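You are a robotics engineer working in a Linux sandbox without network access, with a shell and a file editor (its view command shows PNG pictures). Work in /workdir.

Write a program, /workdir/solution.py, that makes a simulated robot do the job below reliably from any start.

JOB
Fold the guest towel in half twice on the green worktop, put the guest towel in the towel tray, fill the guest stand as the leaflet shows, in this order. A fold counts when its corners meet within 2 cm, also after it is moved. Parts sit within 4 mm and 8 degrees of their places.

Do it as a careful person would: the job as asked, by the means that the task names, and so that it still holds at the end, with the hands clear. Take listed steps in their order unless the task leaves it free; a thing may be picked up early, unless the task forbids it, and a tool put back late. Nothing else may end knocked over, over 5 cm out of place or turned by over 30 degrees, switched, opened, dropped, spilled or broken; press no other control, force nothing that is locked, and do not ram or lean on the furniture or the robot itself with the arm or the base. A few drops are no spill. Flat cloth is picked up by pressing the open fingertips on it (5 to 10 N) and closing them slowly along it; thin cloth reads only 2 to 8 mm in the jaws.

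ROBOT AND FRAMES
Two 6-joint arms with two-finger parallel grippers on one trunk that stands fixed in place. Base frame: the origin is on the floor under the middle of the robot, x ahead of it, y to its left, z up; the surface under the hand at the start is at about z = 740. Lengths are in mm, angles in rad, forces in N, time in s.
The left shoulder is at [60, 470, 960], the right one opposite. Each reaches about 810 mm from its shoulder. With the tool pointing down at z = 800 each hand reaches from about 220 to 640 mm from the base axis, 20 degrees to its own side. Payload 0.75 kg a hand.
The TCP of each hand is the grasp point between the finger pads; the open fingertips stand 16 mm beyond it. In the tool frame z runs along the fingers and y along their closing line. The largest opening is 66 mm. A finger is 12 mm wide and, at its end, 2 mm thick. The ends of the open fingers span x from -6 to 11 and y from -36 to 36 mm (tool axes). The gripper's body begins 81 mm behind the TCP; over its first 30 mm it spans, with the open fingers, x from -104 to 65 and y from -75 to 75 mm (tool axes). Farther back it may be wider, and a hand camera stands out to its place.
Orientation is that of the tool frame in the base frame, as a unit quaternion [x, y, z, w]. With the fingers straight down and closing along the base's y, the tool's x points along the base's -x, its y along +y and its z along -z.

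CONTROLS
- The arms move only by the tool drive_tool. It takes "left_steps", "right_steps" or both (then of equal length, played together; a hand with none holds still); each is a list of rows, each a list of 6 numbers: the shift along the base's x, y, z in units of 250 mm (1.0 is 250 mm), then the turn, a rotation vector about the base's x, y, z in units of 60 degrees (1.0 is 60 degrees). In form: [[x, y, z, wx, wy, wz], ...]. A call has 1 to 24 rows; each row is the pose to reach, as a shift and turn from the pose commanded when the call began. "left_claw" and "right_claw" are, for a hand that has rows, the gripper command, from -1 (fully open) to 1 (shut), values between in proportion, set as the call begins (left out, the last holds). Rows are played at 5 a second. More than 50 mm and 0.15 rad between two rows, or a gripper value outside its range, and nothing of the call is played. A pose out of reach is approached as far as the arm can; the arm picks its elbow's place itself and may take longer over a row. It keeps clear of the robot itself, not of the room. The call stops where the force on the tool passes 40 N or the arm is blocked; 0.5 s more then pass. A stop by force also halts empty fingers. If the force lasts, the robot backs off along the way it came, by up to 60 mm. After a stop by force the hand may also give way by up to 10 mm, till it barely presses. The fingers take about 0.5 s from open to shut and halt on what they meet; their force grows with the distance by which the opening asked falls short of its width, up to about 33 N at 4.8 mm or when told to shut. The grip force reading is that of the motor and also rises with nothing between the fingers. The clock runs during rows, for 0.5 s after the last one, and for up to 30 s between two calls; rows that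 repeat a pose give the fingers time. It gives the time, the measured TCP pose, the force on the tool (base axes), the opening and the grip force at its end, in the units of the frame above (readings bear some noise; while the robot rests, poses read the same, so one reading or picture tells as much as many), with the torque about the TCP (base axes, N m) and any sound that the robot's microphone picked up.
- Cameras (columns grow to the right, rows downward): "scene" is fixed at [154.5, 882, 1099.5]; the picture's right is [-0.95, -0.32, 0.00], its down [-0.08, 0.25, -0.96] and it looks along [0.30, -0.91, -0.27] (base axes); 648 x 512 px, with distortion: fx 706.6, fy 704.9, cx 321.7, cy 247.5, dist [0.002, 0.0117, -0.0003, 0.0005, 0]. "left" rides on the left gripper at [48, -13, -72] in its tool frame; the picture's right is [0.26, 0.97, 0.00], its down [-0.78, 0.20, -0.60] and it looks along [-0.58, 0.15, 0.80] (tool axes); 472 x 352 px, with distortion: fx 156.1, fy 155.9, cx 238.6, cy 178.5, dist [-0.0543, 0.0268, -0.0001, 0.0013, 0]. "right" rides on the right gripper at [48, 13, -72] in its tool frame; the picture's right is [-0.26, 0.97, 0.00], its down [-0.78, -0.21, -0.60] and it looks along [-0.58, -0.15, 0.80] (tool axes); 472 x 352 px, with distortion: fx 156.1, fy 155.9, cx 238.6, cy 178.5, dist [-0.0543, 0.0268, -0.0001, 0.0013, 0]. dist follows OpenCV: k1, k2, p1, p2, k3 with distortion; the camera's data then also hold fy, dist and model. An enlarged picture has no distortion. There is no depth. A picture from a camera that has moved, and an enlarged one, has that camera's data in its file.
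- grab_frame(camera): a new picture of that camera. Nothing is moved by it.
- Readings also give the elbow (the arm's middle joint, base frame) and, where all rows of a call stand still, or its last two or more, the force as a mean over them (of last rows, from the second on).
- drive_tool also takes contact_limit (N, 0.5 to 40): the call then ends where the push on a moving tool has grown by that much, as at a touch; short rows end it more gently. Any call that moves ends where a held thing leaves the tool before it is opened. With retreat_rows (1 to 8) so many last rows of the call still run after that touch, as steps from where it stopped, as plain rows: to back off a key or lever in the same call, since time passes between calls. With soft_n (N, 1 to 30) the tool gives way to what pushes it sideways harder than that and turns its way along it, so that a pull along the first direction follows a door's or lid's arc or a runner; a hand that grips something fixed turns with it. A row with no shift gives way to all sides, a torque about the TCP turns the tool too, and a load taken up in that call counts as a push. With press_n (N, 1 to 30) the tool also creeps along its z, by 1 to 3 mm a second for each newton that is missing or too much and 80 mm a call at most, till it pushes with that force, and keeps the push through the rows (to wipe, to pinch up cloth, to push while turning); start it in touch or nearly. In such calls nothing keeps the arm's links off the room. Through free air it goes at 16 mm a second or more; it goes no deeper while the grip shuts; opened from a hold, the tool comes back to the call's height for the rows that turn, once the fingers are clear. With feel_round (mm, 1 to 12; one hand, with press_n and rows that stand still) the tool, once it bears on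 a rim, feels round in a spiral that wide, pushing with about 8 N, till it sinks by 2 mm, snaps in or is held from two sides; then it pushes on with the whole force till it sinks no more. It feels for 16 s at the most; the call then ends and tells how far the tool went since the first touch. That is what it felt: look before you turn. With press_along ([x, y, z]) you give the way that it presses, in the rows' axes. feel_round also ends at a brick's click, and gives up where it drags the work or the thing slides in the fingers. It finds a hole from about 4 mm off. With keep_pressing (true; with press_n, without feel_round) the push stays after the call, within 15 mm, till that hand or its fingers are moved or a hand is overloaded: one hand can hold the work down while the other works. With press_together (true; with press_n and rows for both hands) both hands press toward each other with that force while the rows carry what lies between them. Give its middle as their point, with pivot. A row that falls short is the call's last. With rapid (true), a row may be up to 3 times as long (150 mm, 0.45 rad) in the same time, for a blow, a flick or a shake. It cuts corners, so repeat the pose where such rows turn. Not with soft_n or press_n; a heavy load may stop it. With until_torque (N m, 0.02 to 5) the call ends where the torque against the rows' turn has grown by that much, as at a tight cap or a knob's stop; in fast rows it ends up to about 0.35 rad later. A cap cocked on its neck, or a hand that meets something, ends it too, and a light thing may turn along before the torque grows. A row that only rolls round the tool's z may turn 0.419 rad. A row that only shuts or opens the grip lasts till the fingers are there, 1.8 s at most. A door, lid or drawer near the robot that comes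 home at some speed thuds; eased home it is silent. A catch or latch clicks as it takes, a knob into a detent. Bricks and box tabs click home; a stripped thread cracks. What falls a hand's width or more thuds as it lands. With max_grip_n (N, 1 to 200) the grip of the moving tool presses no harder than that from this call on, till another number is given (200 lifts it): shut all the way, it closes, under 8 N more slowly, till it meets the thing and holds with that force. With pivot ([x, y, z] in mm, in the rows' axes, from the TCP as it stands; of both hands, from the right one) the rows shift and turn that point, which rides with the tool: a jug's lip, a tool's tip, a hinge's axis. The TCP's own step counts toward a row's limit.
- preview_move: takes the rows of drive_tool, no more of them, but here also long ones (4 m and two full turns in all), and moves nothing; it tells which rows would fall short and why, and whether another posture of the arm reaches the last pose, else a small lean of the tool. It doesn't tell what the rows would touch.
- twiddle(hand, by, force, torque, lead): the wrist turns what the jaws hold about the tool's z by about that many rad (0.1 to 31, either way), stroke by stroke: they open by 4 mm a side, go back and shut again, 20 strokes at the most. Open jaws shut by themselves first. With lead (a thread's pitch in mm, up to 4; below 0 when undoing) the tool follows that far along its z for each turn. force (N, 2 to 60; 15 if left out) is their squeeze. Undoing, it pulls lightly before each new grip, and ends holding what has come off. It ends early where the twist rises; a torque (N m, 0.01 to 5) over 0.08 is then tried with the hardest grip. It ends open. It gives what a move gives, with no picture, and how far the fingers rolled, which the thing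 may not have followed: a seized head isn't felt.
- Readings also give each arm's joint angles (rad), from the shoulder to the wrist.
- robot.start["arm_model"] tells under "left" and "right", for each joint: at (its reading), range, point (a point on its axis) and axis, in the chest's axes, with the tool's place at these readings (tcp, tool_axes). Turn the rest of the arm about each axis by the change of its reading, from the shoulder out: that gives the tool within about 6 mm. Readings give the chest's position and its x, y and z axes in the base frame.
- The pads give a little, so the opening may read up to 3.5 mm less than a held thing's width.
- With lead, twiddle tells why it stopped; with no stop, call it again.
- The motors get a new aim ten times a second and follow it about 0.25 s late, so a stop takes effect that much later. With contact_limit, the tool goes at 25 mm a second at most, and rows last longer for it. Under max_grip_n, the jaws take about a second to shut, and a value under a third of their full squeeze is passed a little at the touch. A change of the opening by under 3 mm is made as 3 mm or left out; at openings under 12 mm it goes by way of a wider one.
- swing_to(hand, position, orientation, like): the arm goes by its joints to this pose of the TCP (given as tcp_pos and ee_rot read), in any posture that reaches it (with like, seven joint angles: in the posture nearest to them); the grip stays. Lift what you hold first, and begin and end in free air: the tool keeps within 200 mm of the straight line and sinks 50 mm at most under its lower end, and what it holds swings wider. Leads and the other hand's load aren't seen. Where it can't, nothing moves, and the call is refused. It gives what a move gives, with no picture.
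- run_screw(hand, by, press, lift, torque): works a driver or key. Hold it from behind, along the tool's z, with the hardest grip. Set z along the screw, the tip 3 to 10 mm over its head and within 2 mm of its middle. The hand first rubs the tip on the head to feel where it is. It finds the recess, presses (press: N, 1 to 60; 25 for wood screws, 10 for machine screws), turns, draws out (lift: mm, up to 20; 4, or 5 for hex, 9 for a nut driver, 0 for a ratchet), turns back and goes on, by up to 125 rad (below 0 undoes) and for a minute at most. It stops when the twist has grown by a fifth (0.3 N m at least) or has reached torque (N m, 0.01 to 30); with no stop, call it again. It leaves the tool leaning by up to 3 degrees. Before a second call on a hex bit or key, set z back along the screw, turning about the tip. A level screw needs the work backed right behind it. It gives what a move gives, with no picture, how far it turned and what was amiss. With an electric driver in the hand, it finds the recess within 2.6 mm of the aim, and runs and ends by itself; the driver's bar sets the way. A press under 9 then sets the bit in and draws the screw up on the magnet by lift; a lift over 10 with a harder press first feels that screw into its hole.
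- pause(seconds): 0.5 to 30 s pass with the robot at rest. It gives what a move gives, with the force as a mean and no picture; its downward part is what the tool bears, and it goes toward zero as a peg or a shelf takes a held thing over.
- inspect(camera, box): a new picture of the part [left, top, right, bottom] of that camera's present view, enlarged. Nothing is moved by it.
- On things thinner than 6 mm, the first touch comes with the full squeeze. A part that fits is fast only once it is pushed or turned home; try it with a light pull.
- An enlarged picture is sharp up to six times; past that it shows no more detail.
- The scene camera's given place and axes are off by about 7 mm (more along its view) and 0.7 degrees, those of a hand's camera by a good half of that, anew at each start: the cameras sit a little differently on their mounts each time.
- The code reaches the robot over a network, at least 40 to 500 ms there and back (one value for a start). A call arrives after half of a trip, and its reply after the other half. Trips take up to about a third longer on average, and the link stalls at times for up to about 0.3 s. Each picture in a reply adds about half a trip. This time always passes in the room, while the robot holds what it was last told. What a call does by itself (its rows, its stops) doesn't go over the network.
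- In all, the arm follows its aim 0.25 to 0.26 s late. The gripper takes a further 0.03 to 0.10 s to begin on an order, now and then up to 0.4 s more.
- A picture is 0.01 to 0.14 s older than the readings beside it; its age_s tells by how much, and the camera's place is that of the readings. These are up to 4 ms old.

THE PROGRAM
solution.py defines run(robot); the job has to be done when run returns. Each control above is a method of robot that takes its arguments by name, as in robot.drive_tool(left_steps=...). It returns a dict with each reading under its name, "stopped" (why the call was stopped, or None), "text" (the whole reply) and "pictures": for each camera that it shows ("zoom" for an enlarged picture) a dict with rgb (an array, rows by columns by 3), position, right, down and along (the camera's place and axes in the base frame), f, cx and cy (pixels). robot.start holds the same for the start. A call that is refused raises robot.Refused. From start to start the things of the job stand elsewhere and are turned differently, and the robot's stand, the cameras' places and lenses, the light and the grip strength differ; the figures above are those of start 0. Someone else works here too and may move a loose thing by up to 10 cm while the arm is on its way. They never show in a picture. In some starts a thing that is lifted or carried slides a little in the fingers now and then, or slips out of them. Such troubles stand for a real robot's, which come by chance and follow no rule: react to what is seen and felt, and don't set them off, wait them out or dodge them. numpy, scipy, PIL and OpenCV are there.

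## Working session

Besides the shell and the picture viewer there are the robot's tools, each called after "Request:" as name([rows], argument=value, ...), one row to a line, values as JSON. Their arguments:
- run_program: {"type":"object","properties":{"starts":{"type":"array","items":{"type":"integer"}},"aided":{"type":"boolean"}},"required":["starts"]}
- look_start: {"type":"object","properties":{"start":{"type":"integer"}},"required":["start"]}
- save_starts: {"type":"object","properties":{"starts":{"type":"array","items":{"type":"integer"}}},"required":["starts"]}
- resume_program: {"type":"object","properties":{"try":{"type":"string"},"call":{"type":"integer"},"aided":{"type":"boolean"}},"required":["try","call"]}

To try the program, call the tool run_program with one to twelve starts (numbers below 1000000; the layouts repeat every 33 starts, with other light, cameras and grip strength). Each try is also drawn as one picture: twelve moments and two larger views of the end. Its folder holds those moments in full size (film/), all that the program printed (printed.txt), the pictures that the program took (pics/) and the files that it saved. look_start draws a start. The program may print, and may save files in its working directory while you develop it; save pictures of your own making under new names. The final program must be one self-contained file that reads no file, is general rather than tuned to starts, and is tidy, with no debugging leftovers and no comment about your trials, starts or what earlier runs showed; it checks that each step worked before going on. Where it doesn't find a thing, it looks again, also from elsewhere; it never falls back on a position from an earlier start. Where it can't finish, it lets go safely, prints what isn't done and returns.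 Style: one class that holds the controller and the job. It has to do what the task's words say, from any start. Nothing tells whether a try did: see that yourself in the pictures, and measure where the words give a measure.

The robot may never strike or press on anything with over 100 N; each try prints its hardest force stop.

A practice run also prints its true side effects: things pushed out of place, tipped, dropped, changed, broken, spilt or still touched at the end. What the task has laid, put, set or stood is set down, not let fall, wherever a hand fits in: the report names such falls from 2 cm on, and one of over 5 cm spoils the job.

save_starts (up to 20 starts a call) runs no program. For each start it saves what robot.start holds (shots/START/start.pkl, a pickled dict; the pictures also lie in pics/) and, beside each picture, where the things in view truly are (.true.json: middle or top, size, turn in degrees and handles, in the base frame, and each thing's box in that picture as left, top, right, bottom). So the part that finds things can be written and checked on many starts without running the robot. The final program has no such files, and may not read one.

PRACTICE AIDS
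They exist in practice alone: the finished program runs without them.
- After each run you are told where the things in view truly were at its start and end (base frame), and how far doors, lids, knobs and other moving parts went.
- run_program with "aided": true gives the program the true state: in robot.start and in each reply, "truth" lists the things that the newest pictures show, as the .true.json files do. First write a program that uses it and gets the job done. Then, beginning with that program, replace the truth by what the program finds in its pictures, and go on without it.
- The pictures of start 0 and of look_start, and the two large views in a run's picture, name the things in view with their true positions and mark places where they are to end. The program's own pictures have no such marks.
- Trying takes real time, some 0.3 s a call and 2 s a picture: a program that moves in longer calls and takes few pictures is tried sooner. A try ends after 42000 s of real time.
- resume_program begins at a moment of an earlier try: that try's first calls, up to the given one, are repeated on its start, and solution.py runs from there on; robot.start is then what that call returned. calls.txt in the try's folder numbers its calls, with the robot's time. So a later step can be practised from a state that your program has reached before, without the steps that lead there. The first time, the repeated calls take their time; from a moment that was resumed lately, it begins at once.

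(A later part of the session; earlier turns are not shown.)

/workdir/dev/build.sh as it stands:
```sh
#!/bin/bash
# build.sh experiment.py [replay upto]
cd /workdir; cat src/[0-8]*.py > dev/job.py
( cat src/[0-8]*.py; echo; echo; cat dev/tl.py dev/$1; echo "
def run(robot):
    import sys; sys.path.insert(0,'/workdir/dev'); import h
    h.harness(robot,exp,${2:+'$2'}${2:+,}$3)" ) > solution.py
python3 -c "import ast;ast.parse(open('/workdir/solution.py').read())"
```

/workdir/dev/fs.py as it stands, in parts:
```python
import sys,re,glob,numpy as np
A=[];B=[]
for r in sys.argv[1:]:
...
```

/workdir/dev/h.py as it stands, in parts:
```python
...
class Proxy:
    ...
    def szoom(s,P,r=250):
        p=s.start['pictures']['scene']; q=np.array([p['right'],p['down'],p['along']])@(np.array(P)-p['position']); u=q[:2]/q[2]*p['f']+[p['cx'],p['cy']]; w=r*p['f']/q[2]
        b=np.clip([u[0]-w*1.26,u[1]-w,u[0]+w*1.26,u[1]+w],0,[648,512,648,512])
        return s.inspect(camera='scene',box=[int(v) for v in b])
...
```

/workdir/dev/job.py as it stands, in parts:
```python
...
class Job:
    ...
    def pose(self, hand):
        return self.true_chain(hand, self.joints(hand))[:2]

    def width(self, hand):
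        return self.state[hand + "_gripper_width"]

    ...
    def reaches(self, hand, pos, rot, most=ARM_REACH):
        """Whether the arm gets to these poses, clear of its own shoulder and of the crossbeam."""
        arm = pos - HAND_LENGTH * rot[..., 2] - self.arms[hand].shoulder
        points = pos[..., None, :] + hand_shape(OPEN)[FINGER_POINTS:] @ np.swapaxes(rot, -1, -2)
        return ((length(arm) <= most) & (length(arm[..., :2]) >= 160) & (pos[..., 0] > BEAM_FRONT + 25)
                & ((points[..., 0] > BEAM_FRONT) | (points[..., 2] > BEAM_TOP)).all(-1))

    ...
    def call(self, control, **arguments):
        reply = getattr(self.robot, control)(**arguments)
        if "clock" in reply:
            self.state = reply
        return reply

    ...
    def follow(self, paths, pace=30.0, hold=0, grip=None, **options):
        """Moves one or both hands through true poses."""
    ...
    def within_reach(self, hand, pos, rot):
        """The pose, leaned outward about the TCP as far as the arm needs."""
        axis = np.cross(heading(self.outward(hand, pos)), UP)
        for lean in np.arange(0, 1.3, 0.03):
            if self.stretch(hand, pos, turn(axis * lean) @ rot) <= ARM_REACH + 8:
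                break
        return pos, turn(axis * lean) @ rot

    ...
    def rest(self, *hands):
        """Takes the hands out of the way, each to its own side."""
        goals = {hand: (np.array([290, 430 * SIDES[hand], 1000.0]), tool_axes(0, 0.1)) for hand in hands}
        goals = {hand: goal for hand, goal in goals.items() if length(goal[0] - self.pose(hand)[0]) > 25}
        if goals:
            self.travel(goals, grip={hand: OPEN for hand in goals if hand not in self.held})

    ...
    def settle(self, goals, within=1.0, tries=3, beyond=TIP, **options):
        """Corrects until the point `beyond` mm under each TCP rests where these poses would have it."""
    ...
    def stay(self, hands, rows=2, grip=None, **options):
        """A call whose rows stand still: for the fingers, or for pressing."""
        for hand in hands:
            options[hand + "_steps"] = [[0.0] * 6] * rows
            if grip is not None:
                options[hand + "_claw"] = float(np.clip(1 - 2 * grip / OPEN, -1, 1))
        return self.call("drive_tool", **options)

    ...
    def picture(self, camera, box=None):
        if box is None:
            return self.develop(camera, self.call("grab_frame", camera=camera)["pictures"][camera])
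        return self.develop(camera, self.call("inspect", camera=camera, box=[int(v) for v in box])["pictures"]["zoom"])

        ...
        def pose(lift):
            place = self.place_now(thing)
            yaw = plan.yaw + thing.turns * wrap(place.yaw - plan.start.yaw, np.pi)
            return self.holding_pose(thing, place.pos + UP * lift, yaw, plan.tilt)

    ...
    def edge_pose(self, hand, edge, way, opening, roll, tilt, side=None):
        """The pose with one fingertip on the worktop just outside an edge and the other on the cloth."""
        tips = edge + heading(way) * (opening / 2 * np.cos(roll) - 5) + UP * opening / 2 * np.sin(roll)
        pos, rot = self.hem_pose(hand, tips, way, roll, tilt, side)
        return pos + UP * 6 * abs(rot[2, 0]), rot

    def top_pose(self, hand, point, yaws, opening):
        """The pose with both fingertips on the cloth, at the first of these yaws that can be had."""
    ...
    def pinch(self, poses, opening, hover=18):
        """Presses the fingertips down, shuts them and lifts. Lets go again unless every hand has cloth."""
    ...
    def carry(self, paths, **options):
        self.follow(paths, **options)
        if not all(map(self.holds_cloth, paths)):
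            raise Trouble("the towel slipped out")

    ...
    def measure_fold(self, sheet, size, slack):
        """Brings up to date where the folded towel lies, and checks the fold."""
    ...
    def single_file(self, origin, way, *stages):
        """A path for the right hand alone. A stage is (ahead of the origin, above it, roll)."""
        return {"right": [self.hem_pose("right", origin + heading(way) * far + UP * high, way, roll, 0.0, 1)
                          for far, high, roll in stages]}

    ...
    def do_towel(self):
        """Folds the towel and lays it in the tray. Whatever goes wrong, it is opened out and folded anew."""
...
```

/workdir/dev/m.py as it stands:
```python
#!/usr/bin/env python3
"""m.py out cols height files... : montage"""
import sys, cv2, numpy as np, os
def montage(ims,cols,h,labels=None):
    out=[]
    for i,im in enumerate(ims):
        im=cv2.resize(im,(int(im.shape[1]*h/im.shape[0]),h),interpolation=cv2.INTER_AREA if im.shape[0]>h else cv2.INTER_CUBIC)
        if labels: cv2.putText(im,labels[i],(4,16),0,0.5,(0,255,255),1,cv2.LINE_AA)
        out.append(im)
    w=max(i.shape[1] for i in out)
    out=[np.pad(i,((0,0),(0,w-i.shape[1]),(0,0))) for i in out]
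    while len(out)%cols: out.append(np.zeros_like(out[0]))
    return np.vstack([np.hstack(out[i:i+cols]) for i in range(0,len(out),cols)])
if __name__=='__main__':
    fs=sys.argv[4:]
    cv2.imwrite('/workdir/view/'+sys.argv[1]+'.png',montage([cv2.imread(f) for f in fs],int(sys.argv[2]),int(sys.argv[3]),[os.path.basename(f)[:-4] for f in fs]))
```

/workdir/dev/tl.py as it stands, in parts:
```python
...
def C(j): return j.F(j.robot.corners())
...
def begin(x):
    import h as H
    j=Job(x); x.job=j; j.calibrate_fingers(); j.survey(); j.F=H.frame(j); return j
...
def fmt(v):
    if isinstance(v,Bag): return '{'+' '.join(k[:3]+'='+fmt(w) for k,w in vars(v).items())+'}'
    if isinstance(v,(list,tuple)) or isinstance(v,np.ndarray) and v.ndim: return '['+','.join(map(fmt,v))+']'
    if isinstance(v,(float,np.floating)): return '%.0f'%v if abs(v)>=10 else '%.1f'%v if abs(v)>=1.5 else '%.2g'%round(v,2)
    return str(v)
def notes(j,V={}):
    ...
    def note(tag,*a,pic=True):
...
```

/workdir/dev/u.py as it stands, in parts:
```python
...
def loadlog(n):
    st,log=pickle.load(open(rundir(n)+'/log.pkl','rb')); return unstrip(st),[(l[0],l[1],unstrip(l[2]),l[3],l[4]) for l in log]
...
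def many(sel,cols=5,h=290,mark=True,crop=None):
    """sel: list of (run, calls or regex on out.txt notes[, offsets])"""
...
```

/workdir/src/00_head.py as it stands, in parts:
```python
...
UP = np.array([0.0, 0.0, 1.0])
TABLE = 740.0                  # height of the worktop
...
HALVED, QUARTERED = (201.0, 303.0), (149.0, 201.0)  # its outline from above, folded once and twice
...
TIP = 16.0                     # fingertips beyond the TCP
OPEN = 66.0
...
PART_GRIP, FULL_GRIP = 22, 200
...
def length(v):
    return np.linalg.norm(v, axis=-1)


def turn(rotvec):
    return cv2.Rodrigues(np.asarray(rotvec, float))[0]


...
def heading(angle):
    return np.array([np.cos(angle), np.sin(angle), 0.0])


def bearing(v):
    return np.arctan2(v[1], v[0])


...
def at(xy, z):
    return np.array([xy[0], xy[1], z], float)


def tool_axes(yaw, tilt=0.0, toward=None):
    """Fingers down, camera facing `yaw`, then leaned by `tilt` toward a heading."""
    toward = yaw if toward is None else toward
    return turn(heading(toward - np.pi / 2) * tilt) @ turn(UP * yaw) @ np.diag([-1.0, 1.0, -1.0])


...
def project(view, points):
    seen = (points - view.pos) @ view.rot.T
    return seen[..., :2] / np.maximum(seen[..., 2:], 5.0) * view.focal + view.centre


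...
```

View /workdir/view/a.png

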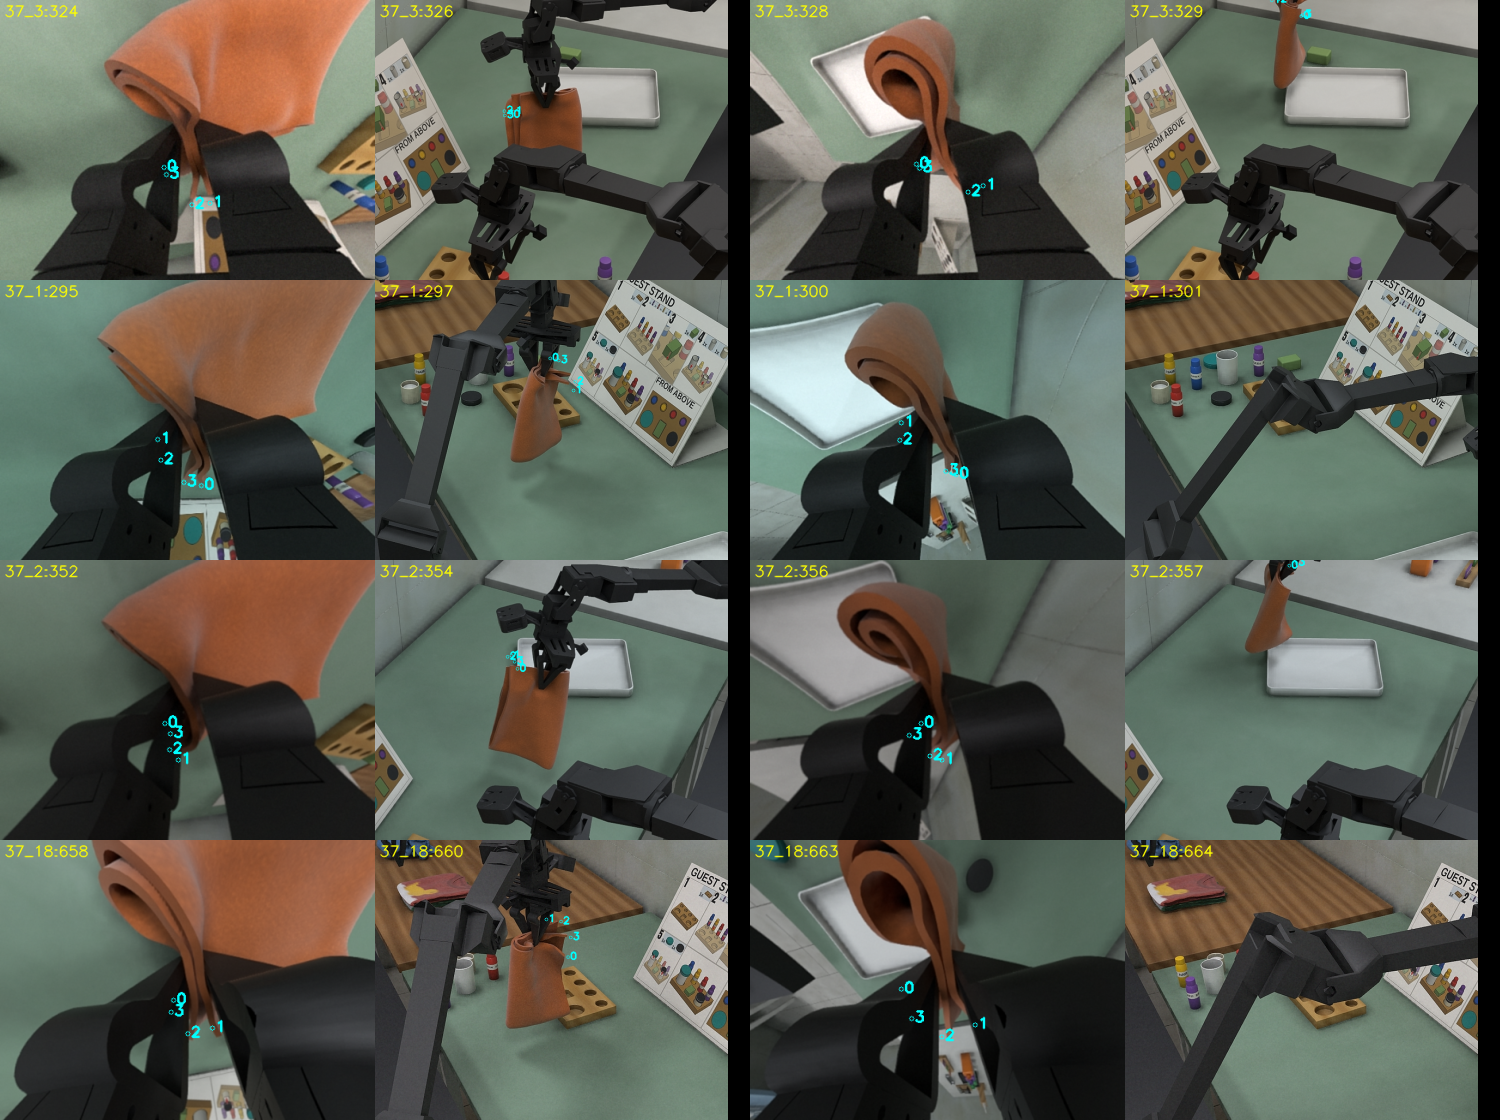

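```bash
cd /workdir/dev; cat > sx.py <<'E'
def offs(j,pack,tag):
    j.robot.szoom(pack.middle+10*UP,150)
    c=C(j); o=j.order=getattr(j,'order',None) or list(np.argsort(c[:,2])); d=(c[o]-c[o[0]])@turn(UP*pack.way)
    e=length(d[:,None,:2]-d[:,:2]).max(); k=(c[o].mean(0)-corner_of(pack))@turn(UP*pack.way)
    print(len(j.robot.log),'t%d'%j.state['clock'],'OFF',tag,'e%d'%e,fmt(d[1:,:2].round().astype(int)),'z',fmt((c[o,2]-740).round().astype(int)),'mean',fmt(k[:2].round()),fmt(pack.size))
def corner_of(pack): return pack.middle+turn(UP*pack.way)@at(pack.size*[.5,-.5],0)
def shots(j,pack,angles=(-0.3,0.1,0.5)):
    c=corner_of(pack)+12*UP-8*heading(pack.way-np.pi/4); yaw=pack.way+0.75*np.pi
    for a in angles:
        rot=tool_axes(yaw,a+0.25); cam=c+170*(UP*np.cos(a)-heading(yaw)*np.sin(a))
        j.follow({'right':[j.within_reach('right',cam-rot@[48,13,-72],rot)]},hold=2,grip={'right':OPEN})
        v=j.picture('right'); u=project(v,c); j.picture('right',(u[0]-56,u[1]-42,u[0]+56,u[1]+42)); print(len(j.robot.log),'t0 shot',a,fmt(c),round(pack.way,3))
def square(j,pack,depth=16,final=None,press=True,ang=0):
    inward=heading(pack.way+0.75*np.pi+ang); rot=tool_axes(bearing(inward),0.0)
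    tips=at(C(j).mean(0),TABLE)+inward*(depth-6)
    j.follow({'right':[(tips+UP*(TIP+45),rot)]},hold=2,grip={'right':OPEN})
    j.settle({'right':(tips+UP*(TIP+35),rot)},1.5)
    j.follow({'right':[(tips+UP*(TIP+5),rot)]},pace=10,hold=1)
    if press: j.stay(['right'],5,press_n=2,press_along=[0,0,-1])
    j.robot.grab_frame(camera='right')
    j.stay(['right'],4,grip=final or 2*depth,max_grip_n=6)
    j.robot.grab_frame(camera='right'); offs(j,pack,'squeezed %.0f'%j.width('right'))
    j.stay(['right'],3,grip=OPEN,max_grip_n=FULL_GRIP)
    j.follow({'right':[(tips+UP*(TIP+50),rot)]},pace=15,hold=1); j.robot.grab_frame(camera='right'); offs(j,pack,'squared')
def relay(j,pack,off=25,opening=50,roll=0.25,endroll=0.25,endh=22,short=25):
    edge=corner_of(pack)-off*heading(pack.way); way=bearing(pack.middle-edge); L=2*length(pack.middle-edge)
    j.rest('left'); j.follow(j.single_file(edge,way,(20,110,0)),hold=2)
    if not j.pinch({'right':j.edge_pose('right',edge,way,opening,roll,0.0,1)},opening,28): return
    j.carry(j.single_file(edge,way,(30,50,roll),(0.4*L,0.6*L,0),(0.6*L,L+25,0)),pace=20,hold=2)
    j.note('lift')
    way=way-pack.way+j.bench.way-np.pi/2; end=j.bench.middle+heading(way)*(L/2+12)
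    j.carry(j.single_file(end,way,(15,L+25,0)),pace=25,hold=4)
    j.carry(j.single_file(end,way,(15,L-22,0),(-50,L-52,0.25),(64-L,60,endroll),(short-L,endh,endroll)),pace=15,hold=2)
    j.note('end')
    j.stay(['right'],2,grip=50)
    j.follow(j.single_file(end,way,(short-8-L,47,endroll),(short-15-L,85,endroll)),pace=20)
    pack.middle=j.bench.middle; pack.way=j.bench.way-np.pi/2
    j.measure_fold(pack,QUARTERED,(99,99)); print('   laid',fmt((pack.middle-j.bench.middle)@turn(UP*way)),round(pack.way-j.bench.way+np.pi/2,2)); offs(j,pack,'relaid %s'%off)
E
cat sx.py > s2.py; cat >> s2.py <<'E'
def exp(x):
    j=begin(x); notes(j)
    def trial(pack):
        j.check_fold=lambda *a:None
        j.measure_fold(pack,QUARTERED,(99,99)); offs(j,pack,'folded'); j.rest('left'); shots(j,pack)
        square(j,pack); relay(j,pack,25); shots(j,pack); square(j,pack,20,32); relay(j,pack,12)
    j.stow=trial; j.do_towel()
E
./build.sh s2.py 37_2 337; cat rp.py; sed -n 335,342p ../runs/037_start2/calls.txt | cut -c1-100
```

```text
"""offline replay of solution.py's exp on a logged run"""
import sys,importlib.util,numpy as np,cv2,io,contextlib
sys.path.insert(0,'/workdir/dev'); import h
def sol():
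    sp=importlib.util.spec_from_file_location('sol','/workdir/solution.py'); S=importlib.util.module_from_spec(sp); sp.loader.exec_module(S); return S
def replay(run,upto=None,quiet=True,fn='exp'):
    S=sol(); x=h.Proxy(None,run,upto)
    with contextlib.redirect_stdout(io.StringIO() if quiet else sys.stdout):
        try: getattr(S,fn)(x)
        except h.EndOfLog: pass
    return x,S
def top(x,s,r=230,k=1.0,c=None):
    """rectified picture with corners"""
    from u import proj
    l=x.log[s['i']-1]; p=list(h.unstrip(l[2])['pictures'].values())[0]
    c=s['o'].points.mean(0) if c is None else c
    g=np.stack(np.meshgrid(c[1]+r-np.arange(int(2*r*k))/k,c[0]+r-np.arange(int(2*r*k))/k),-1)[...,::-1]
    P=np.dstack([g,np.full(g.shape[:2],744)]); uv=proj(p,P.reshape(-1,3),s['rot'],s['pos']).reshape(g.shape).astype(np.float32)
    im=cv2.remap(p['rgb'],uv,None,cv2.INTER_CUBIC); f=lambda P:tuple(int(v) for v in np.round([(c[1]+r-P[1])*k,(c[0]+r-P[0])*k]))
    for n,P in enumerate(s['c']): cv2.circle(im,f(P),3,(0,255,255),1); cv2.putText(im,str(n),f(P+[0,-4,0]),0,0.45,(0,255,255),1)
    for q in s.get('cs',[]):
        if q.flaw<12:
            for e,n in zip(q.edges,q.runs): cv2.line(im,f(q.tip),f(q.tip+e*n),(0,0,255),1)
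            cv2.putText(im,'%.1f'%q.flaw,f(q.tip-q.inward*22+[0,10,0]),0,0.45,(255,255,255),1)
    return im
if __name__=='__main__': replay(sys.argv[1],int(sys.argv[2]) if len(sys.argv)>2 else None,False)
335 458.7 s grab_frame
336 464.6 s drive_tool
337 465.8 s drive_tool
338 467.9 s drive_tool
339 468.0 s grab_frame
340 468.7 s grab_frame
341 469.7 s inspect
342 472.8 s drive_tool
```

Request:
resume_program(try="037_start2", call=337, aided=true)

```text
start 2: the program ran to its end; ended at 500 s after 9 calls; force stops 0; side effects: none; picture: runs/038_start2/film.png
truly, at the start (base frame, mm): guest towel middle [461.0, -57.0, 763.0], its own corners [[373.0, -38.0, 743.0], [450.0, -124.0, 743.0], [573.0, -151.0, 743.0], [384.0, -25.0, 770.0]], 24% lying open; green worktop top [620.0, -25.0, 740.0], turned -95.0 degrees; cotton pot middle [507.0, 516.0, 761.0], turned -97.0 degrees; guest tumbler middle [439.0, 387.0, 776.0], turned 172.0 degrees; wrapped guest soap middle [489.0, 176.0, 754.0], turned -27.0 degrees; blue miniature middle [361.0, 386.0, 777.0], turned -118.0 degrees; yellow miniature middle [453.0, 458.0, 777.0], turned 13.0 degrees; red miniature middle [432.0, 164.0, 777.0], turned 4.0 degrees; purple miniature middle [371.0, 38.0, 777.0], turned -26.0 degrees; pot lid middle [351.0, 284.0, 747.0], turned 122.0 degrees; tumbler cover middle [325.0, 139.0, 747.0], turned -111.0 degrees; guest stand middle [586.0, 324.0, 751.0], turned -95.0 degrees
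truly, at the end (base frame, mm): guest towel middle [500.0, -64.0, 752.0], its own corners [[599.0, -112.0, 743.0], [608.0, -107.0, 768.0], [612.0, -105.0, 753.0], [609.0, -98.0, 746.0]], 27% lying open; green worktop top [620.0, -25.0, 740.0], turned -95.0 degrees; towel tray top [550.0, -430.0, 744.0], turned -68.0 degrees; cotton pot middle [507.0, 516.0, 761.0], turned -97.0 degrees; guest tumbler middle [439.0, 387.0, 776.0], turned 172.0 degrees; wrapped guest soap middle [642.0, 492.0, 754.0], turned 85.0 degrees; blue miniature middle [361.0, 386.0, 777.0], turned -118.0 degrees; yellow miniature middle [453.0, 458.0, 777.0], turned 13.0 degrees; red miniature middle [430.0, 300.0, 777.0], turned 31.0 degrees; purple miniature middle [397.0, 220.0, 777.0], turned -9.0 degrees; pot lid middle [351.0, 284.0, 747.0], turned 122.0 degrees; tumbler cover middle [318.0, 186.0, 747.0], turned -85.0 degrees; towel tray middle [550.0, -430.0, 752.0], turned -68.0 degrees; guest stand middle [586.0, 324.0, 751.0], turned -95.0 degrees
```

```bash
cd /workdir/dev; sed -n '/OFF folded/,$p' ../runs/038*/out.txt | cut -c1-170 | head -60
```

```text
342 t492 OFF folded e17 [[16,6],[15,-2],[10,-1]] z [3,6,13,28] mean [-9.0,2.0] [150,201]
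Traceback (most recent call last):
  File "/workdir/dev/h.py", line 52, in harness
    try: fn(x)
         ~~^^^
  File "solution.py", line 1917, in exp
    j.stow=trial; j.do_towel()
                  ~~~~~~~~~~^^
  File "solution.py", line 1818, in do_towel
    return self.stow(self.fold_twice(self.open_out()))
           ~~~~~~~~~^^^^^^^^^^^^^^^^^^^^^^^^^^^^^^^^^^
  File "solution.py", line 1915, in trial
    j.measure_fold(pack,QUARTERED,(99,99)); offs(j,pack,'folded'); j.rest('left'); shots(j,pack)
                                                                                   ~~~~~^^^^^^^^
  File "solution.py", line 1884, in shots
    v=j.picture('right'); u=project(v,c); j.picture('right',(u[0]-56,u[1]-42,u[0]+56,u[1]+42)); print(len(j.robot.log),'t0 shot',a,fmt(c),round(pack.way,3))
                                          ~~~~~~~~~^^^^^^^^^^^^^^^^^^^^^^^^^^^^^^^^^^^^^^^^^^^
  File "solution.py", line 478, in picture
    return self.develop(camera, self.call("inspect", camera=camera, box=[int(v) for v in box])["pictures"]["zoom"])
                                ~~~~~~~~~^^^^^^^^^^^^^^^^^^^^^^^^^^^^^^^^^^^^^^^^^^^^^^^^^^^^^
  File "solution.py", line 322, in call
    reply = getattr(self.robot, control)(**arguments)
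  File "/workdir/dev/h.py", line 31, in f
    else: r=getattr(s.live,name)(**k)
            ~~~~~~~~~~~~~~~~~~~~^^^^^
Refused: -58 is not a number from 0 to 352
[345 t500 r64] end
```

```bash
cd /workdir/dev; grep -E 'CYCLE|sheet' ../runs/038*/out.txt | cut -c1-200; python3 -c "
from u import *
st,log=loadlog('38')
for i in range(338,345):
    l=log[i]; print(i+1,l[0],l[4]['right_tcp_pos'],l[4]['right_ee_rot'],[t['own_corners'] for t in l[2].get('truth') or [] if t['name']=='guest towel'])
many([('38_2',[339,340,341,345])],4,280)"
```

```text
CYCLE {} {mid=[476,-68,740] way=0.6 mer=31 roo=58}
302 t418 sheet {mid=[483,-75,740] way=0.59 siz=[203,300] fil=0.93} C[[-93,-140,3],[-94,140,3],[-95,124,9],[-89,-151,9]]
341 t492 sheet {mid=[494,-61,740] way=0.59 siz=[150,201] fil=0.97} C[[74,-105,3],[85,-106,28],[89,-106,13],[90,-99,6]]
339 grab_frame [571.3, -161.2, 957.7] [0.875, -0.439, -0.089, -0.182] [[[599.0, -112.0, 743.0], [608.0, -107.0, 768.0], [612.0, -105.0, 753.0], [609.0, -98.0, 746.0]]]
340 grab_frame [571.3, -161.2, 957.7] [0.875, -0.439, -0.089, -0.182] [[[599.0, -112.0, 743.0], [608.0, -107.0, 768.0], [612.0, -105.0, 753.0], [609.0, -98.0, 746.0]]]
341 inspect [571.3, -161.2, 957.7] [0.875, -0.439, -0.089, -0.182] [[[599.0, -112.0, 743.0], [608.0, -107.0, 768.0], [612.0, -105.0, 753.0], [609.0, -98.0, 746.0]]]
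342 inspect [571.3, -161.2, 957.7] [0.875, -0.439, -0.089, -0.182] [[[599.0, -112.0, 743.0], [608.0, -107.0, 768.0], [612.0, -105.0, 753.0], [609.0, -98.0, 746.0]]]
343 drive_tool [571.5, -161.5, 958.0] [0.875, -0.439, -0.089, -0.182] [[[599.0, -112.0, 743.0], [608.0, -107.0, 768.0], [612.0, -105.0, 753.0], [609.0, -98.0, 746.0]]]
344 drive_tool [512.8, -70.6, 850.2] [0.992, -0.101, 0.038, -0.057] [[[599.0, -112.0, 743.0], [608.0, -107.0, 768.0], [612.0, -105.0, 753.0], [609.0, -98.0, 746.0]]]
345 grab_frame [512.8, -70.6, 850.2] [0.992, -0.101, 0.038, -0.057] [[[599.0, -112.0, 743.0], [608.0, -107.0, 768.0], [612.0, -105.0, 753.0], [609.0, -98.0, 746.0]]]
```

View /workdir/view/a.png

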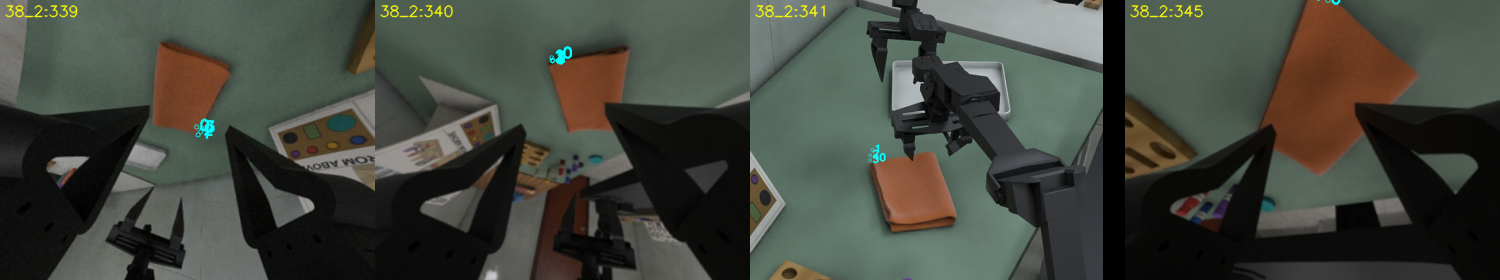

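```bash
cd /workdir/dev; ls -d ../runs/02[4-9]* ../runs/03[1-6]* | sed 's/.*runs.//;s/start//' | tr '\n' ' '; echo; grep -h -o 'CYCLE {[^}]*}' ../runs/0[23]*/out.txt | sort | uniq -c | cut -c1-150; python3 fs.py 31 32 33 34 35 36 | cut -c1-170; grep -n "sense\|self.fold(" sol28.py | head -20
```

```text
024_14 025_14 026_14 026_18 026_5 027_5 028_10 028_14 028_24 028_5 029_10 029_14 029_5 031_1 031_14 031_6 031_9 032_1 032_11 032_16 032_20 032_22 032_9 033_11 033_16 033_20 033_22 033_27 033_9 034_11 034_16 034_20 034_22 034_27 034_9 035_11 035_16 035_20 035_22 035_27 035_9 036_11 036_16 036_20 036_22 036_27 036_9 
      6 CYCLE {'sense': -1, 'roll': -0.2, 'bite': 36}
     51 CYCLE {'sense': -1, 'roll': -0.2, 'bite': 38, 'aside': -6}
     12 CYCLE {'sense': -1, 'roll': -0.2, 'bite': 38}
      6 CYCLE {'sense': -1, 'roll': -0.4, 'bite': 38}
     12 CYCLE {'sense': 1, 'roll': 0.5, 'bite': 31}
     29 CYCLE {}Traceback (most recent call last):
  File "/workdir/dev/fs.py", line 12, in <module>
    C=np.array(eval(m[6]),float); w=float(m[3])-bw
                                                ^^
NameError: name 'bw' is not defined
```

```bash
cd /workdir/dev; sed -i 's/^A=\[\];B=\[\]/A=[];B=[];bw=0.6/' fs.py; grep -H -o "CYCLE {'sense': 1" ../runs/03*/out.txt | uniq | cut -c9-21 | tr '\n' ' '; echo;  python3 fs.py 31 32 33 34 35 36 2>&1| cut -c1-170
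```

```text
032_start1/ou 032_start11/o 032_start16/o 032_start20/o 032_start22/o 032_start9/ou 
31_14:199 [200,289] L[2,1,6] R[1,2,6] | sh:236 [160,197] [[-8,-10],[18,-4],[-11,-8]] z25
31_6:202 [202,300] L[4,-3,6] R[-3,0,5] | sh:237 [155,199] [[5,-3],[23,9],[10,0]] z25 | st:259 [205,149] [[5,0],[25,10],[13,5]] z20
32_1:205 [203,296] L[-5,-9,3] R[2,-9,5] | sh:240 [148,197] [[-5,3],[8,8],[7,2]] z32
33_20:487 [163,323] L[8,-6,10] R[11,-9,11]
33_27:328 [200,311] L[0,-17,6] R[9,-10,10] | sh:364 [150,200] [[10,4],[-1,2],[-6,-1]] z25
33_27:509 [196,319] L[-25,-8,19] R[14,-3,11]
34_22:201 [202,298] L[0,-12,6] R[6,-6,10] | sh:240 [146,201] [[1,-2],[5,4],[-8,3]] z25
35_22:221 [204,301] L[-3,-11,5] R[-1,-7,6] | sh:259 [156,201] [[9,-7],[22,1],[2,-1]] z26
35_22:478 [200,304] L[3,-5,5] R[7,-2,7] | sh:516 [151,201] [[1,-5],[8,5],[-7,2]] z23
35_9:375 [203,297] L[-18,3,18] R[4,-7,7] | sh:413 [148,199] [[3,-3],[2,1],[-10,5]] z25 | st:438 [204,144] [[7,0],[11,4],[-3,1]] z24
36_11:284 [200,299] L[-1,-10,7] R[2,-8,6] | sh:320 [153,200] [[6,-12],[13,0],[-6,6]] z28
36_16:476 [200,295] L[3,-7,6] R[0,-5,6] | sh:515 [152,199] [[3,-11],[10,-4],[-11,-6]] z27 | st:537 [201,146] [[4,-1],[13,0],[-5,0]] z24
36_20:295 [199,292] L[3,-9,7] R[3,-4,8] | sh:334 [151,201] [[6,-1],[13,7],[-1,7]] z25
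36_27:421 [201,288] L[0,-12,6] R[4,-5,4] | sh:458 [148,198] [[4,-3],[5,2],[-10,0]] z25 | st:482 [207,145] [[4,0],[11,4],[0,3]] z23
36_9:418 [203,301] L[2,-6,6] R[5,-4,6] | sh:455 [155,198] [[-1,-11],[8,-3],[-15,-6]] z23
36_9:624 [200,307] L[2,-8,10] R[4,0,9] | sh:662 [152,204] [[-5,-13],[4,-5],[-14,-9]] z29 | st:687 [210,150] [[0,-18],[11,-15],[-4,-19]] z22
fold1 [[-1.6, -7.4, 7.9], [4.2, -4.8, 7.3]] [[8.2, 4.8, 4.3], [4.3, 3.4, 2.2]]
fold2 [[2.1, -5.3, 5.4], [9.9, 1.7, 12.9], [-5.8, -0.5, 25.9]] [[5.2, 5.4, 1.2], [6.9, 4.4, 2.1], [7.3, 4.9, 2.3]]
```

```bash
cd /workdir/dev; python3 - <<'E'
s=open('sx.py').read()
s=s.replace("angles=(-0.3,0.1,0.5)","angles=(0.3,-0.1,-0.5)").replace("yaw=pack.way+0.75*np.pi\n","yaw=pack.way-0.25*np.pi\n")
s=s.replace("rot=tool_axes(yaw,a+0.25); cam=c+170*(UP*np.cos(a)-heading(yaw)*np.sin(a))","""cam=c+170*(UP*np.cos(a)-heading(yaw)*np.sin(a))
        for t in np.arange(max(a+0.25,0),0.9,0.04):
            rot=tool_axes(yaw,t)
            if j.reaches('right',cam-rot@[48,13,-72],rot): break""")
s=s.replace("j.picture('right',(u[0]-56,u[1]-42,u[0]+56,u[1]+42))","u=np.clip(u,(56,42),(416,310)); j.picture('right',(u[0]-56,u[1]-42,u[0]+56,u[1]+42))")
s=s.replace("; rot=tool_axes(bearing(inward),0.0)","").replace("inward*(depth-6)\n","inward*(depth-6)\n    pos,rot=j.top_pose('right',tips,[bearing(-inward)],OPEN); tips=pos-TIP*UP\n")
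open('sx.py','w').write(s)
E
cat > s2b.py <<'E'
def exp(x):
    j=begin(x); notes(j)
    def trial(pack):
        j.check_fold=lambda *a:None
        j.measure_fold(pack,QUARTERED,(99,99)); offs(j,pack,'folded'); j.rest('left'); shots(j,pack)
        square(j,pack); relay(j,pack,25); shots(j,pack); square(j,pack,20,32); relay(j,pack,12)
    j.stow=trial; j.do_towel()
E
sed -i 's/way=way-pack.way+j.bench.way-np.pi\/2/way=way-pack.way+j.bench.way/; s/pack.way=j.bench.way-np.pi\/2/pack.way=j.bench.way/; s/pack.way-j.bench.way+np.pi\/2/pack.way-j.bench.way/' sx.py
sed -i "s/^def shots(j,pack,angles=(0.3,-0.1,-0.5)):/&\n    j.rest('left')/" sx.py
cat sx.py s2b.py > s2.py; ./build.sh s2.py 37_2 337
```

```text
(no output)
```

Request:
resume_program(try="037_start2", call=337, aided=true)

```text
start 2: the program ran to its end; ended at 508 s after 16 calls; force stops 1, the hardest at 48 N; side effects: none; picture: runs/039_start2/film.png
truly, at the start (base frame, mm): guest towel middle [461.0, -57.0, 763.0], its own corners [[373.0, -38.0, 743.0], [450.0, -124.0, 743.0], [573.0, -151.0, 743.0], [384.0, -25.0, 770.0]], 24% lying open; green worktop top [620.0, -25.0, 740.0], turned -95.0 degrees; cotton pot middle [507.0, 516.0, 761.0], turned -97.0 degrees; guest tumbler middle [439.0, 387.0, 776.0], turned 172.0 degrees; wrapped guest soap middle [489.0, 176.0, 754.0], turned -27.0 degrees; blue miniature middle [361.0, 386.0, 777.0], turned -118.0 degrees; yellow miniature middle [453.0, 458.0, 777.0], turned 13.0 degrees; red miniature middle [432.0, 164.0, 777.0], turned 4.0 degrees; purple miniature middle [371.0, 38.0, 777.0], turned -26.0 degrees; pot lid middle [351.0, 284.0, 747.0], turned 122.0 degrees; tumbler cover middle [325.0, 139.0, 747.0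], turned -111.0 degrees; guest stand middle [586.0, 324.0, 751.0], turned -95.0 degrees
truly, at the end (base frame, mm): guest towel middle [500.0, -64.0, 752.0], its own corners [[599.0, -112.0, 743.0], [608.0, -107.0, 768.0], [612.0, -105.0, 753.0], [609.0, -98.0, 746.0]], 27% lying open; green worktop top [620.0, -25.0, 740.0], turned -95.0 degrees; towel tray top [550.0, -430.0, 744.0], turned -68.0 degrees; cotton pot middle [507.0, 516.0, 761.0], turned -97.0 degrees; guest tumbler middle [439.0, 387.0, 776.0], turned 172.0 degrees; wrapped guest soap middle [642.0, 492.0, 754.0], turned 85.0 degrees; blue miniature middle [361.0, 386.0, 777.0], turned -118.0 degrees; yellow miniature middle [453.0, 458.0, 777.0], turned 13.0 degrees; red miniature middle [430.0, 300.0, 777.0], turned 31.0 degrees; purple miniature middle [397.0, 220.0, 777.0], turned -9.0 degrees; pot lid middle [351.0, 284.0, 747.0], turned 122.0 degrees; tumbler cover middle [318.0, 186.0, 747.0], turned -85.0 degrees; towel tray middle [550.0, -430.0, 752.0], turned -68.0 degrees; guest stand middle [586.0, 324.0, 751.0], turned -95.0 degrees; leaflet middle [815.0, 278.0, 873.0], turned -89.0 degrees
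```

```bash
cd /workdir/dev; sed -n '/OFF folded/,$p' ../runs/039*/out.txt | cut -c1-170 | head -60
```

```text
342 t490 OFF folded e17 [[16,6],[15,-1],[10,-1]] z [3,6,13,28] mean [-8.0,2.0] [151,201]
347 t0 shot 0.3 [604,-102,752] 0.585
350 t0 shot -0.1 [604,-102,752] 0.585
  SHORT 351 ['r(row 6: joint 2 at its end ; short by 4.0 mm and 0.052 rad)']
  SHORT 352 ['r(row 1: joint 2 at its end ; short by 40.0 mm and 0.087 rad)']
TROUBLE 352 a pose is out of reach
  STOP 353 row 3 (right hand): the force on the tool passed its limit at 48
Traceback (most recent call last):
  File "solution.py", line 1818, in do_towel
    return self.stow(self.fold_twice(self.open_out()))
           ~~~~~~~~~^^^^^^^^^^^^^^^^^^^^^^^^^^^^^^^^^^
  File "solution.py", line 1920, in trial
    j.measure_fold(pack,QUARTERED,(99,99)); offs(j,pack,'folded'); j.rest('left'); shots(j,pack)
                                                                                   ~~~~~^^^^^^^^
  File "solution.py", line 1887, in shots
    j.follow({'right':[j.within_reach('right',cam-rot@[48,13,-72],rot)]},hold=2,grip={'right':OPEN})
    ~~~~~~~~^^^^^^^^^^^^^^^^^^^^^^^^^^^^^^^^^^^^^^^^^^^^^^^^^^^^^^^^^^^^^^^^^^^^^^^^^^^^^^^^^^^^^^^^
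  File "solution.py", line 387, in follow
    raise Trouble(reply["stopped"] or "a pose is out of reach")
RuntimeError: a pose is out of reach

During handling of the above exception, another exception occurred:

Traceback (most recent call last):
  File "/workdir/dev/h.py", line 52, in harness
    try: fn(x)
         ~~^^^
  File "solution.py", line 1922, in exp
    j.stow=trial; j.do_towel()
                  ~~~~~~~~~~^^
  File "solution.py", line 1821, in do_towel
    self.let_towel_down()
    ~~~~~~~~~~~~~~~~~~~^^
  File "solution.py", line 1476, in let_towel_down
    self.rest(*[hand for hand in HANDS if hand not in holders])
    ~~~~~~~~~^^^^^^^^^^^^^^^^^^^^^^^^^^^^^^^^^^^^^^^^^^^^^^^^^^
  File "solution.py", line 433, in rest
    self.travel(goals, grip={hand: OPEN for hand in goals if hand not in self.held})
    ~~~~~~~~~~~^^^^^^^^^^^^^^^^^^^^^^^^^^^^^^^^^^^^^^^^^^^^^^^^^^^^^^^^^^^^^^^^^^^^^
  File "solution.py", line 425, in travel
    self.follow({hand: way + way[-1:] * (count - len(way)) for hand, way in routes.items()},
    ~~~~~~~~~~~^^^^^^^^^^^^^^^^^^^^^^^^^^^^^^^^^^^^^^^^^^^^^^^^^^^^^^^^^^^^^^^^^^^^^^^^^^^^^
  File "solution.py", line 387, in follow
    raise Trouble(reply["stopped"] or "a pose is out of reach")
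RuntimeError: stopped in row 3 (right hand): the force on the tool passed its limit at 48 N (the readings are from after the stop); the commanded pose is now the measured
[353 t508 r56] end
```

```bash
cd /workdir/dev; sed -i 's/angles=(0.3,-0.1,-0.5)/angles=(0.3,-0.1)/' sx.py; cat sx.py s2b.py > s2.py; ./build.sh s2.py 37_2 337; grep -h -c sheet ../runs/032*/out.txt | tr '\n' ' '; grep -h -E "variant|sheet|fold" ../runs/02[4-9]*/out.txt | cut -c1-150 | head -30
```

```text
2 0 0 0 0 0 variant side='crease'
```

Request:
resume_program(try="037_start2", call=337, aided=true)

```text
start 2: the program ran to its end; ended at 625 s after 96 calls; force stops 0; side effects: none; picture: runs/040_start2/film.png
truly, at the start (base frame, mm): guest towel middle [461.0, -57.0, 763.0], its own corners [[373.0, -38.0, 743.0], [450.0, -124.0, 743.0], [573.0, -151.0, 743.0], [384.0, -25.0, 770.0]], 24% lying open; green worktop top [620.0, -25.0, 740.0], turned -95.0 degrees; cotton pot middle [507.0, 516.0, 761.0], turned -97.0 degrees; guest tumbler middle [439.0, 387.0, 776.0], turned 172.0 degrees; wrapped guest soap middle [489.0, 176.0, 754.0], turned -27.0 degrees; blue miniature middle [361.0, 386.0, 777.0], turned -118.0 degrees; yellow miniature middle [453.0, 458.0, 777.0], turned 13.0 degrees; red miniature middle [432.0, 164.0, 777.0], turned 4.0 degrees; purple miniature middle [371.0, 38.0, 777.0], turned -26.0 degrees; pot lid middle [351.0, 284.0, 747.0], turned 122.0 degrees; tumbler cover middle [325.0, 139.0, 747.0], turned -111.0 degrees; guest stand middle [586.0, 324.0, 751.0], turned -95.0 degrees
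truly, at the end (base frame, mm): guest towel middle [433.0, -76.0, 757.0], its own corners [[415.0, -63.0, 743.0], [594.0, -110.0, 745.0], [586.0, -97.0, 743.0], [410.0, -15.0, 743.0]], 31% lying open; green worktop top [620.0, -25.0, 740.0], turned -95.0 degrees; towel tray top [550.0, -430.0, 744.0], turned -68.0 degrees; cotton pot middle [507.0, 516.0, 761.0], turned -97.0 degrees; guest tumbler middle [439.0, 387.0, 776.0], turned 172.0 degrees; wrapped guest soap middle [642.0, 492.0, 754.0], turned 85.0 degrees; blue miniature middle [361.0, 386.0, 777.0], turned -118.0 degrees; yellow miniature middle [453.0, 458.0, 777.0], turned 13.0 degrees; red miniature middle [430.0, 300.0, 777.0], turned 31.0 degrees; purple miniature middle [397.0, 220.0, 777.0], turned -9.0 degrees; pot lid middle [351.0, 284.0, 747.0], turned 122.0 degrees; tumbler cover middle [318.0, 186.0, 747.0], turned -85.0 degrees; towel tray middle [550.0, -430.0, 752.0], turned -68.0 degrees; guest stand middle [586.0, 324.0, 751.0], turned -95.0 degrees
```

```bash
cd /workdir/dev; sed -n '/OFF folded/,$p' ../runs/040*/out.txt | grep -v '^    \|^  File' | cut -c1-170 | head -40; python3 -c "
from u import *
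many([('40_2','shot|lift'),('40_2','OFF squeezed',[-2,-1,0])],5,280)"
```

```text
342 t488 OFF folded e17 [[16,6],[15,-1],[10,-1]] z [3,6,13,28] mean [-8.0,1] [150,201]
347 t0 shot 0.3 [604,-101,752] 0.588
350 t0 shot -0.1 [604,-101,752] 0.588
359 t513 OFF squeezed 33 e11 [[9,1],[11,-3],[4,-1]] z [4,9,24,32] mean [-9.0,6.0] [150,201]
363 t517 OFF squared e15 [[15,4],[13,-2],[8,-3]] z [3,5,13,21] mean [-7.0,2.0] [150,201]
368 t527 pressed [[2.9,0.5,-1]]
372 t530 pinched  r6.2{0:[-11,-39,41],1:[-23,1,-21],2:[-20,-8,-4],3:[-14,-29,21]}
374 t534 lift  C[[-79,-96,82],[26,23,293],[33,16,276],[36,-9,259]]
379 t544 end  C[[48,-6,3],[48,-66,61],[52,-70,40],[54,-77,3]]
385 t551 sheet {mid=[462,-77,740] way=0.62 siz=[165,196] fil=0.86} C[[47,-5,3],[62,-98,17],[64,-88,10],[64,-76,3]]
   laid [8.3,14,0] 0.02
386 t551 OFF relaid 25 e93 [[16,-71],[16,-83],[14,-92]] z [3,3,10,17] mean [-8.0,29] [165,196]
391 t0 shot 0.3 [578,-107,752] 0.62
394 t0 shot -0.1 [578,-107,752] 0.62
403 t577 OFF squeezed 32 e79 [[29,-53],[32,-71],[29,-74]] z [3,3,10,19] mean [-1,35] [165,196]
407 t581 OFF squared e91 [[19,-68],[18,-84],[15,-91]] z [3,3,9,16] mean [-6.0,27] [165,196]
412 t591 pressed [[2.0,1.1,-2.7]]
416 t598 pinched  r6.5{1:[-2,-3,11],2:[-5,-3,17],3:[-19,-29,42]}
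418 t603 lift  C[[31,-58,75],[-21,17,278],[-17,19,272],[69,-43,74]]
423 t612 end  C[[-49,40,3],[49,-70,23],[52,-68,18],[-26,81,3]]
432 t622 sheet {mid=[439,-85,740] way=0.4 siz=[263,181] fil=0.68} C[[-49,40,3],[71,-100,5],[72,-85,3],[-26,82,3]]
   laid [29,28,0] -0.2
433 t622 OFF relaid 12 e207 [[14,46],[143,-99],[146,-114]] z [3,3,3,5] mean [-71,79] [263,181]
[433 t623 r336] end
```

View /workdir/view/a.png

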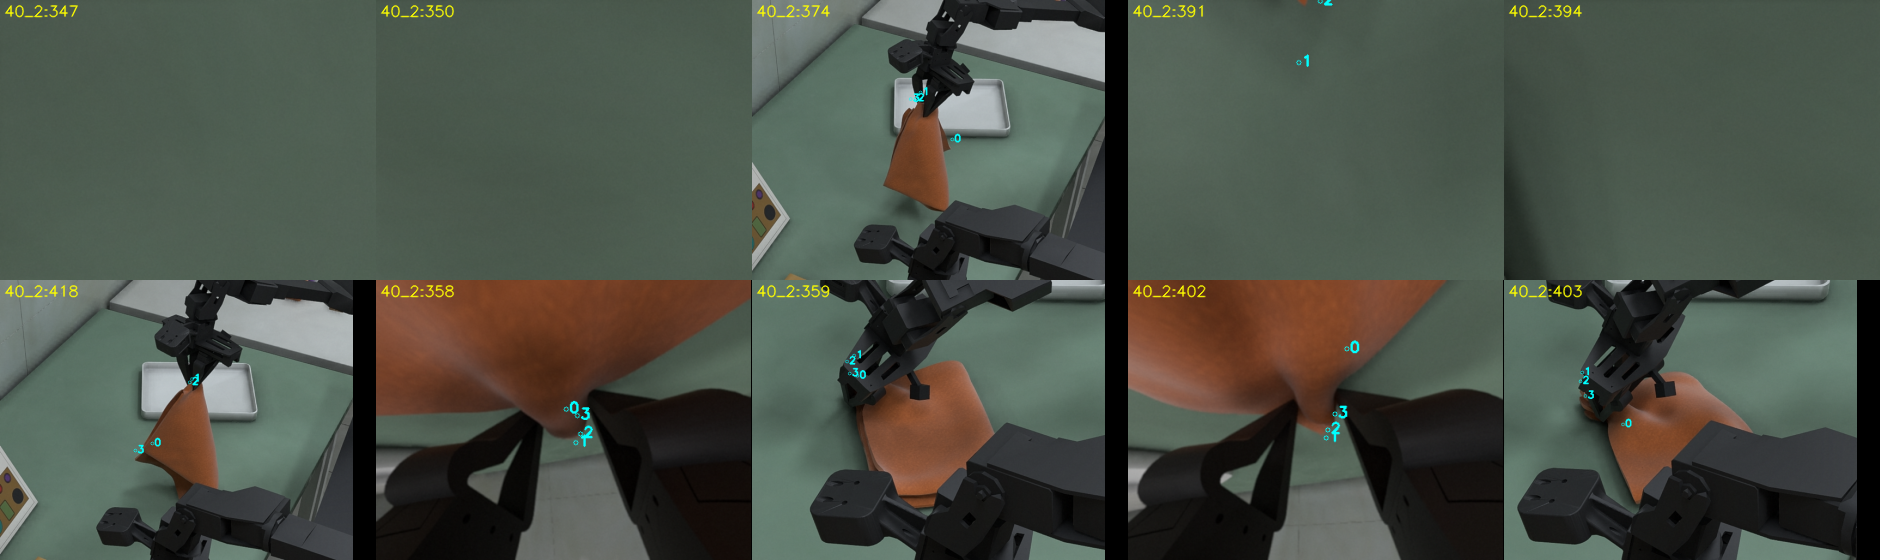

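```bash
cd /workdir/dev; python3 - <<'E'
s=open('sx.py').read()
s=s.replace("np.arange(max(a+0.25,0),0.9,0.04)","np.arange(max(a-0.3,0),0.9,0.04)").replace("angles=(0.3,-0.1)","angles=(0.6,0.35)")
s=s.replace("endh=22,short=25):","endh=22,short=25,stages=(),force=200,press=7):")
s=s.replace("""    if not j.pinch({'right':j.edge_pose('right',edge,way,opening,roll,0.0,1)},opening,28): return
""","""    pos,rot=j.edge_pose('right',edge,way,opening,roll,0.0,1); P=dict(press_n=press,press_along=[0,0,-1])
    j.follow({'right':[(pos+45*UP,rot),(pos+28*UP,rot)]},grip={'right':opening},hold=1,max_grip_n=force); j.settle({'right':(pos+28*UP,rot)},1.5)
    j.follow({'right':[(pos+9*UP,rot)]},pace=6,hold=1); j.stay(['right'],7,**P)
    def tip():
        p,r=j.pose('right'); t=[p+r@[0,s*j.width('right')/2,TIP] for s in(1,-1)]; t=np.array(sorted(t,key=lambda q:q@heading(way)))
        return fmt(((t-edge)@turn(UP*way))[:,::2].round().astype(int))
    T=[tip()]
    for w,adv in stages:
        j.call('drive_tool',right_steps=[[*(heading(way)*adv/250*min(k/2,1)),0,0,0] for k in range(1,6)],right_claw=1-2*w/OPEN,**P); T.append(tip())
    j.robot.grab_frame(camera='right'); print(len(j.robot.log),'t0 staged',*T)
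    j.stay(['right'],3 if force>50 else 6,grip=0,**P); j.carry({'right':[(j.pose('right')[0]+35*UP,rot)]},pace=15,hold=1); j.note('pinched')
""")
open('sx.py','w').write(s)
E
cat > sx.sh <<'E'
#!/bin/bash
# sx.sh run call 'code'
cat sx.py > s2.py; cat >> s2.py <<F
def exp(x):
    j=begin(x); notes(j)
    def trial(pack):
        j.check_fold=lambda *a:None
        j.measure_fold(pack,QUARTERED,(99,99)); offs(j,pack,'folded')
        try: $3
        except Trouble as e: print('TROUBLE',e)
    j.stow=trial; j.do_towel()
F
./build.sh s2.py $1 $2
E
cat > so.sh <<'E'
#!/bin/bash
for f in ../runs/0$1_*/out.txt; do sed -n '/OFF folded/,$p' $f | grep -v '^    \|^  File\| sheet \| lift \| shot ' | cut -c1-150; done | head -${2:-50}; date
E
chmod +x sx.sh so.sh; ./sx.sh 37_2 337 'shots(j,pack); relay(j,pack,75,60,0.4,stages=[(50,5),(40,4),(28,0)]); shots(j,pack); relay(j,pack,55,60,0.4,stages=[(50,5),(40,4),(28,0)],force=8); relay(j,pack,55,66,0.2)'
```

```text
(no output)
```

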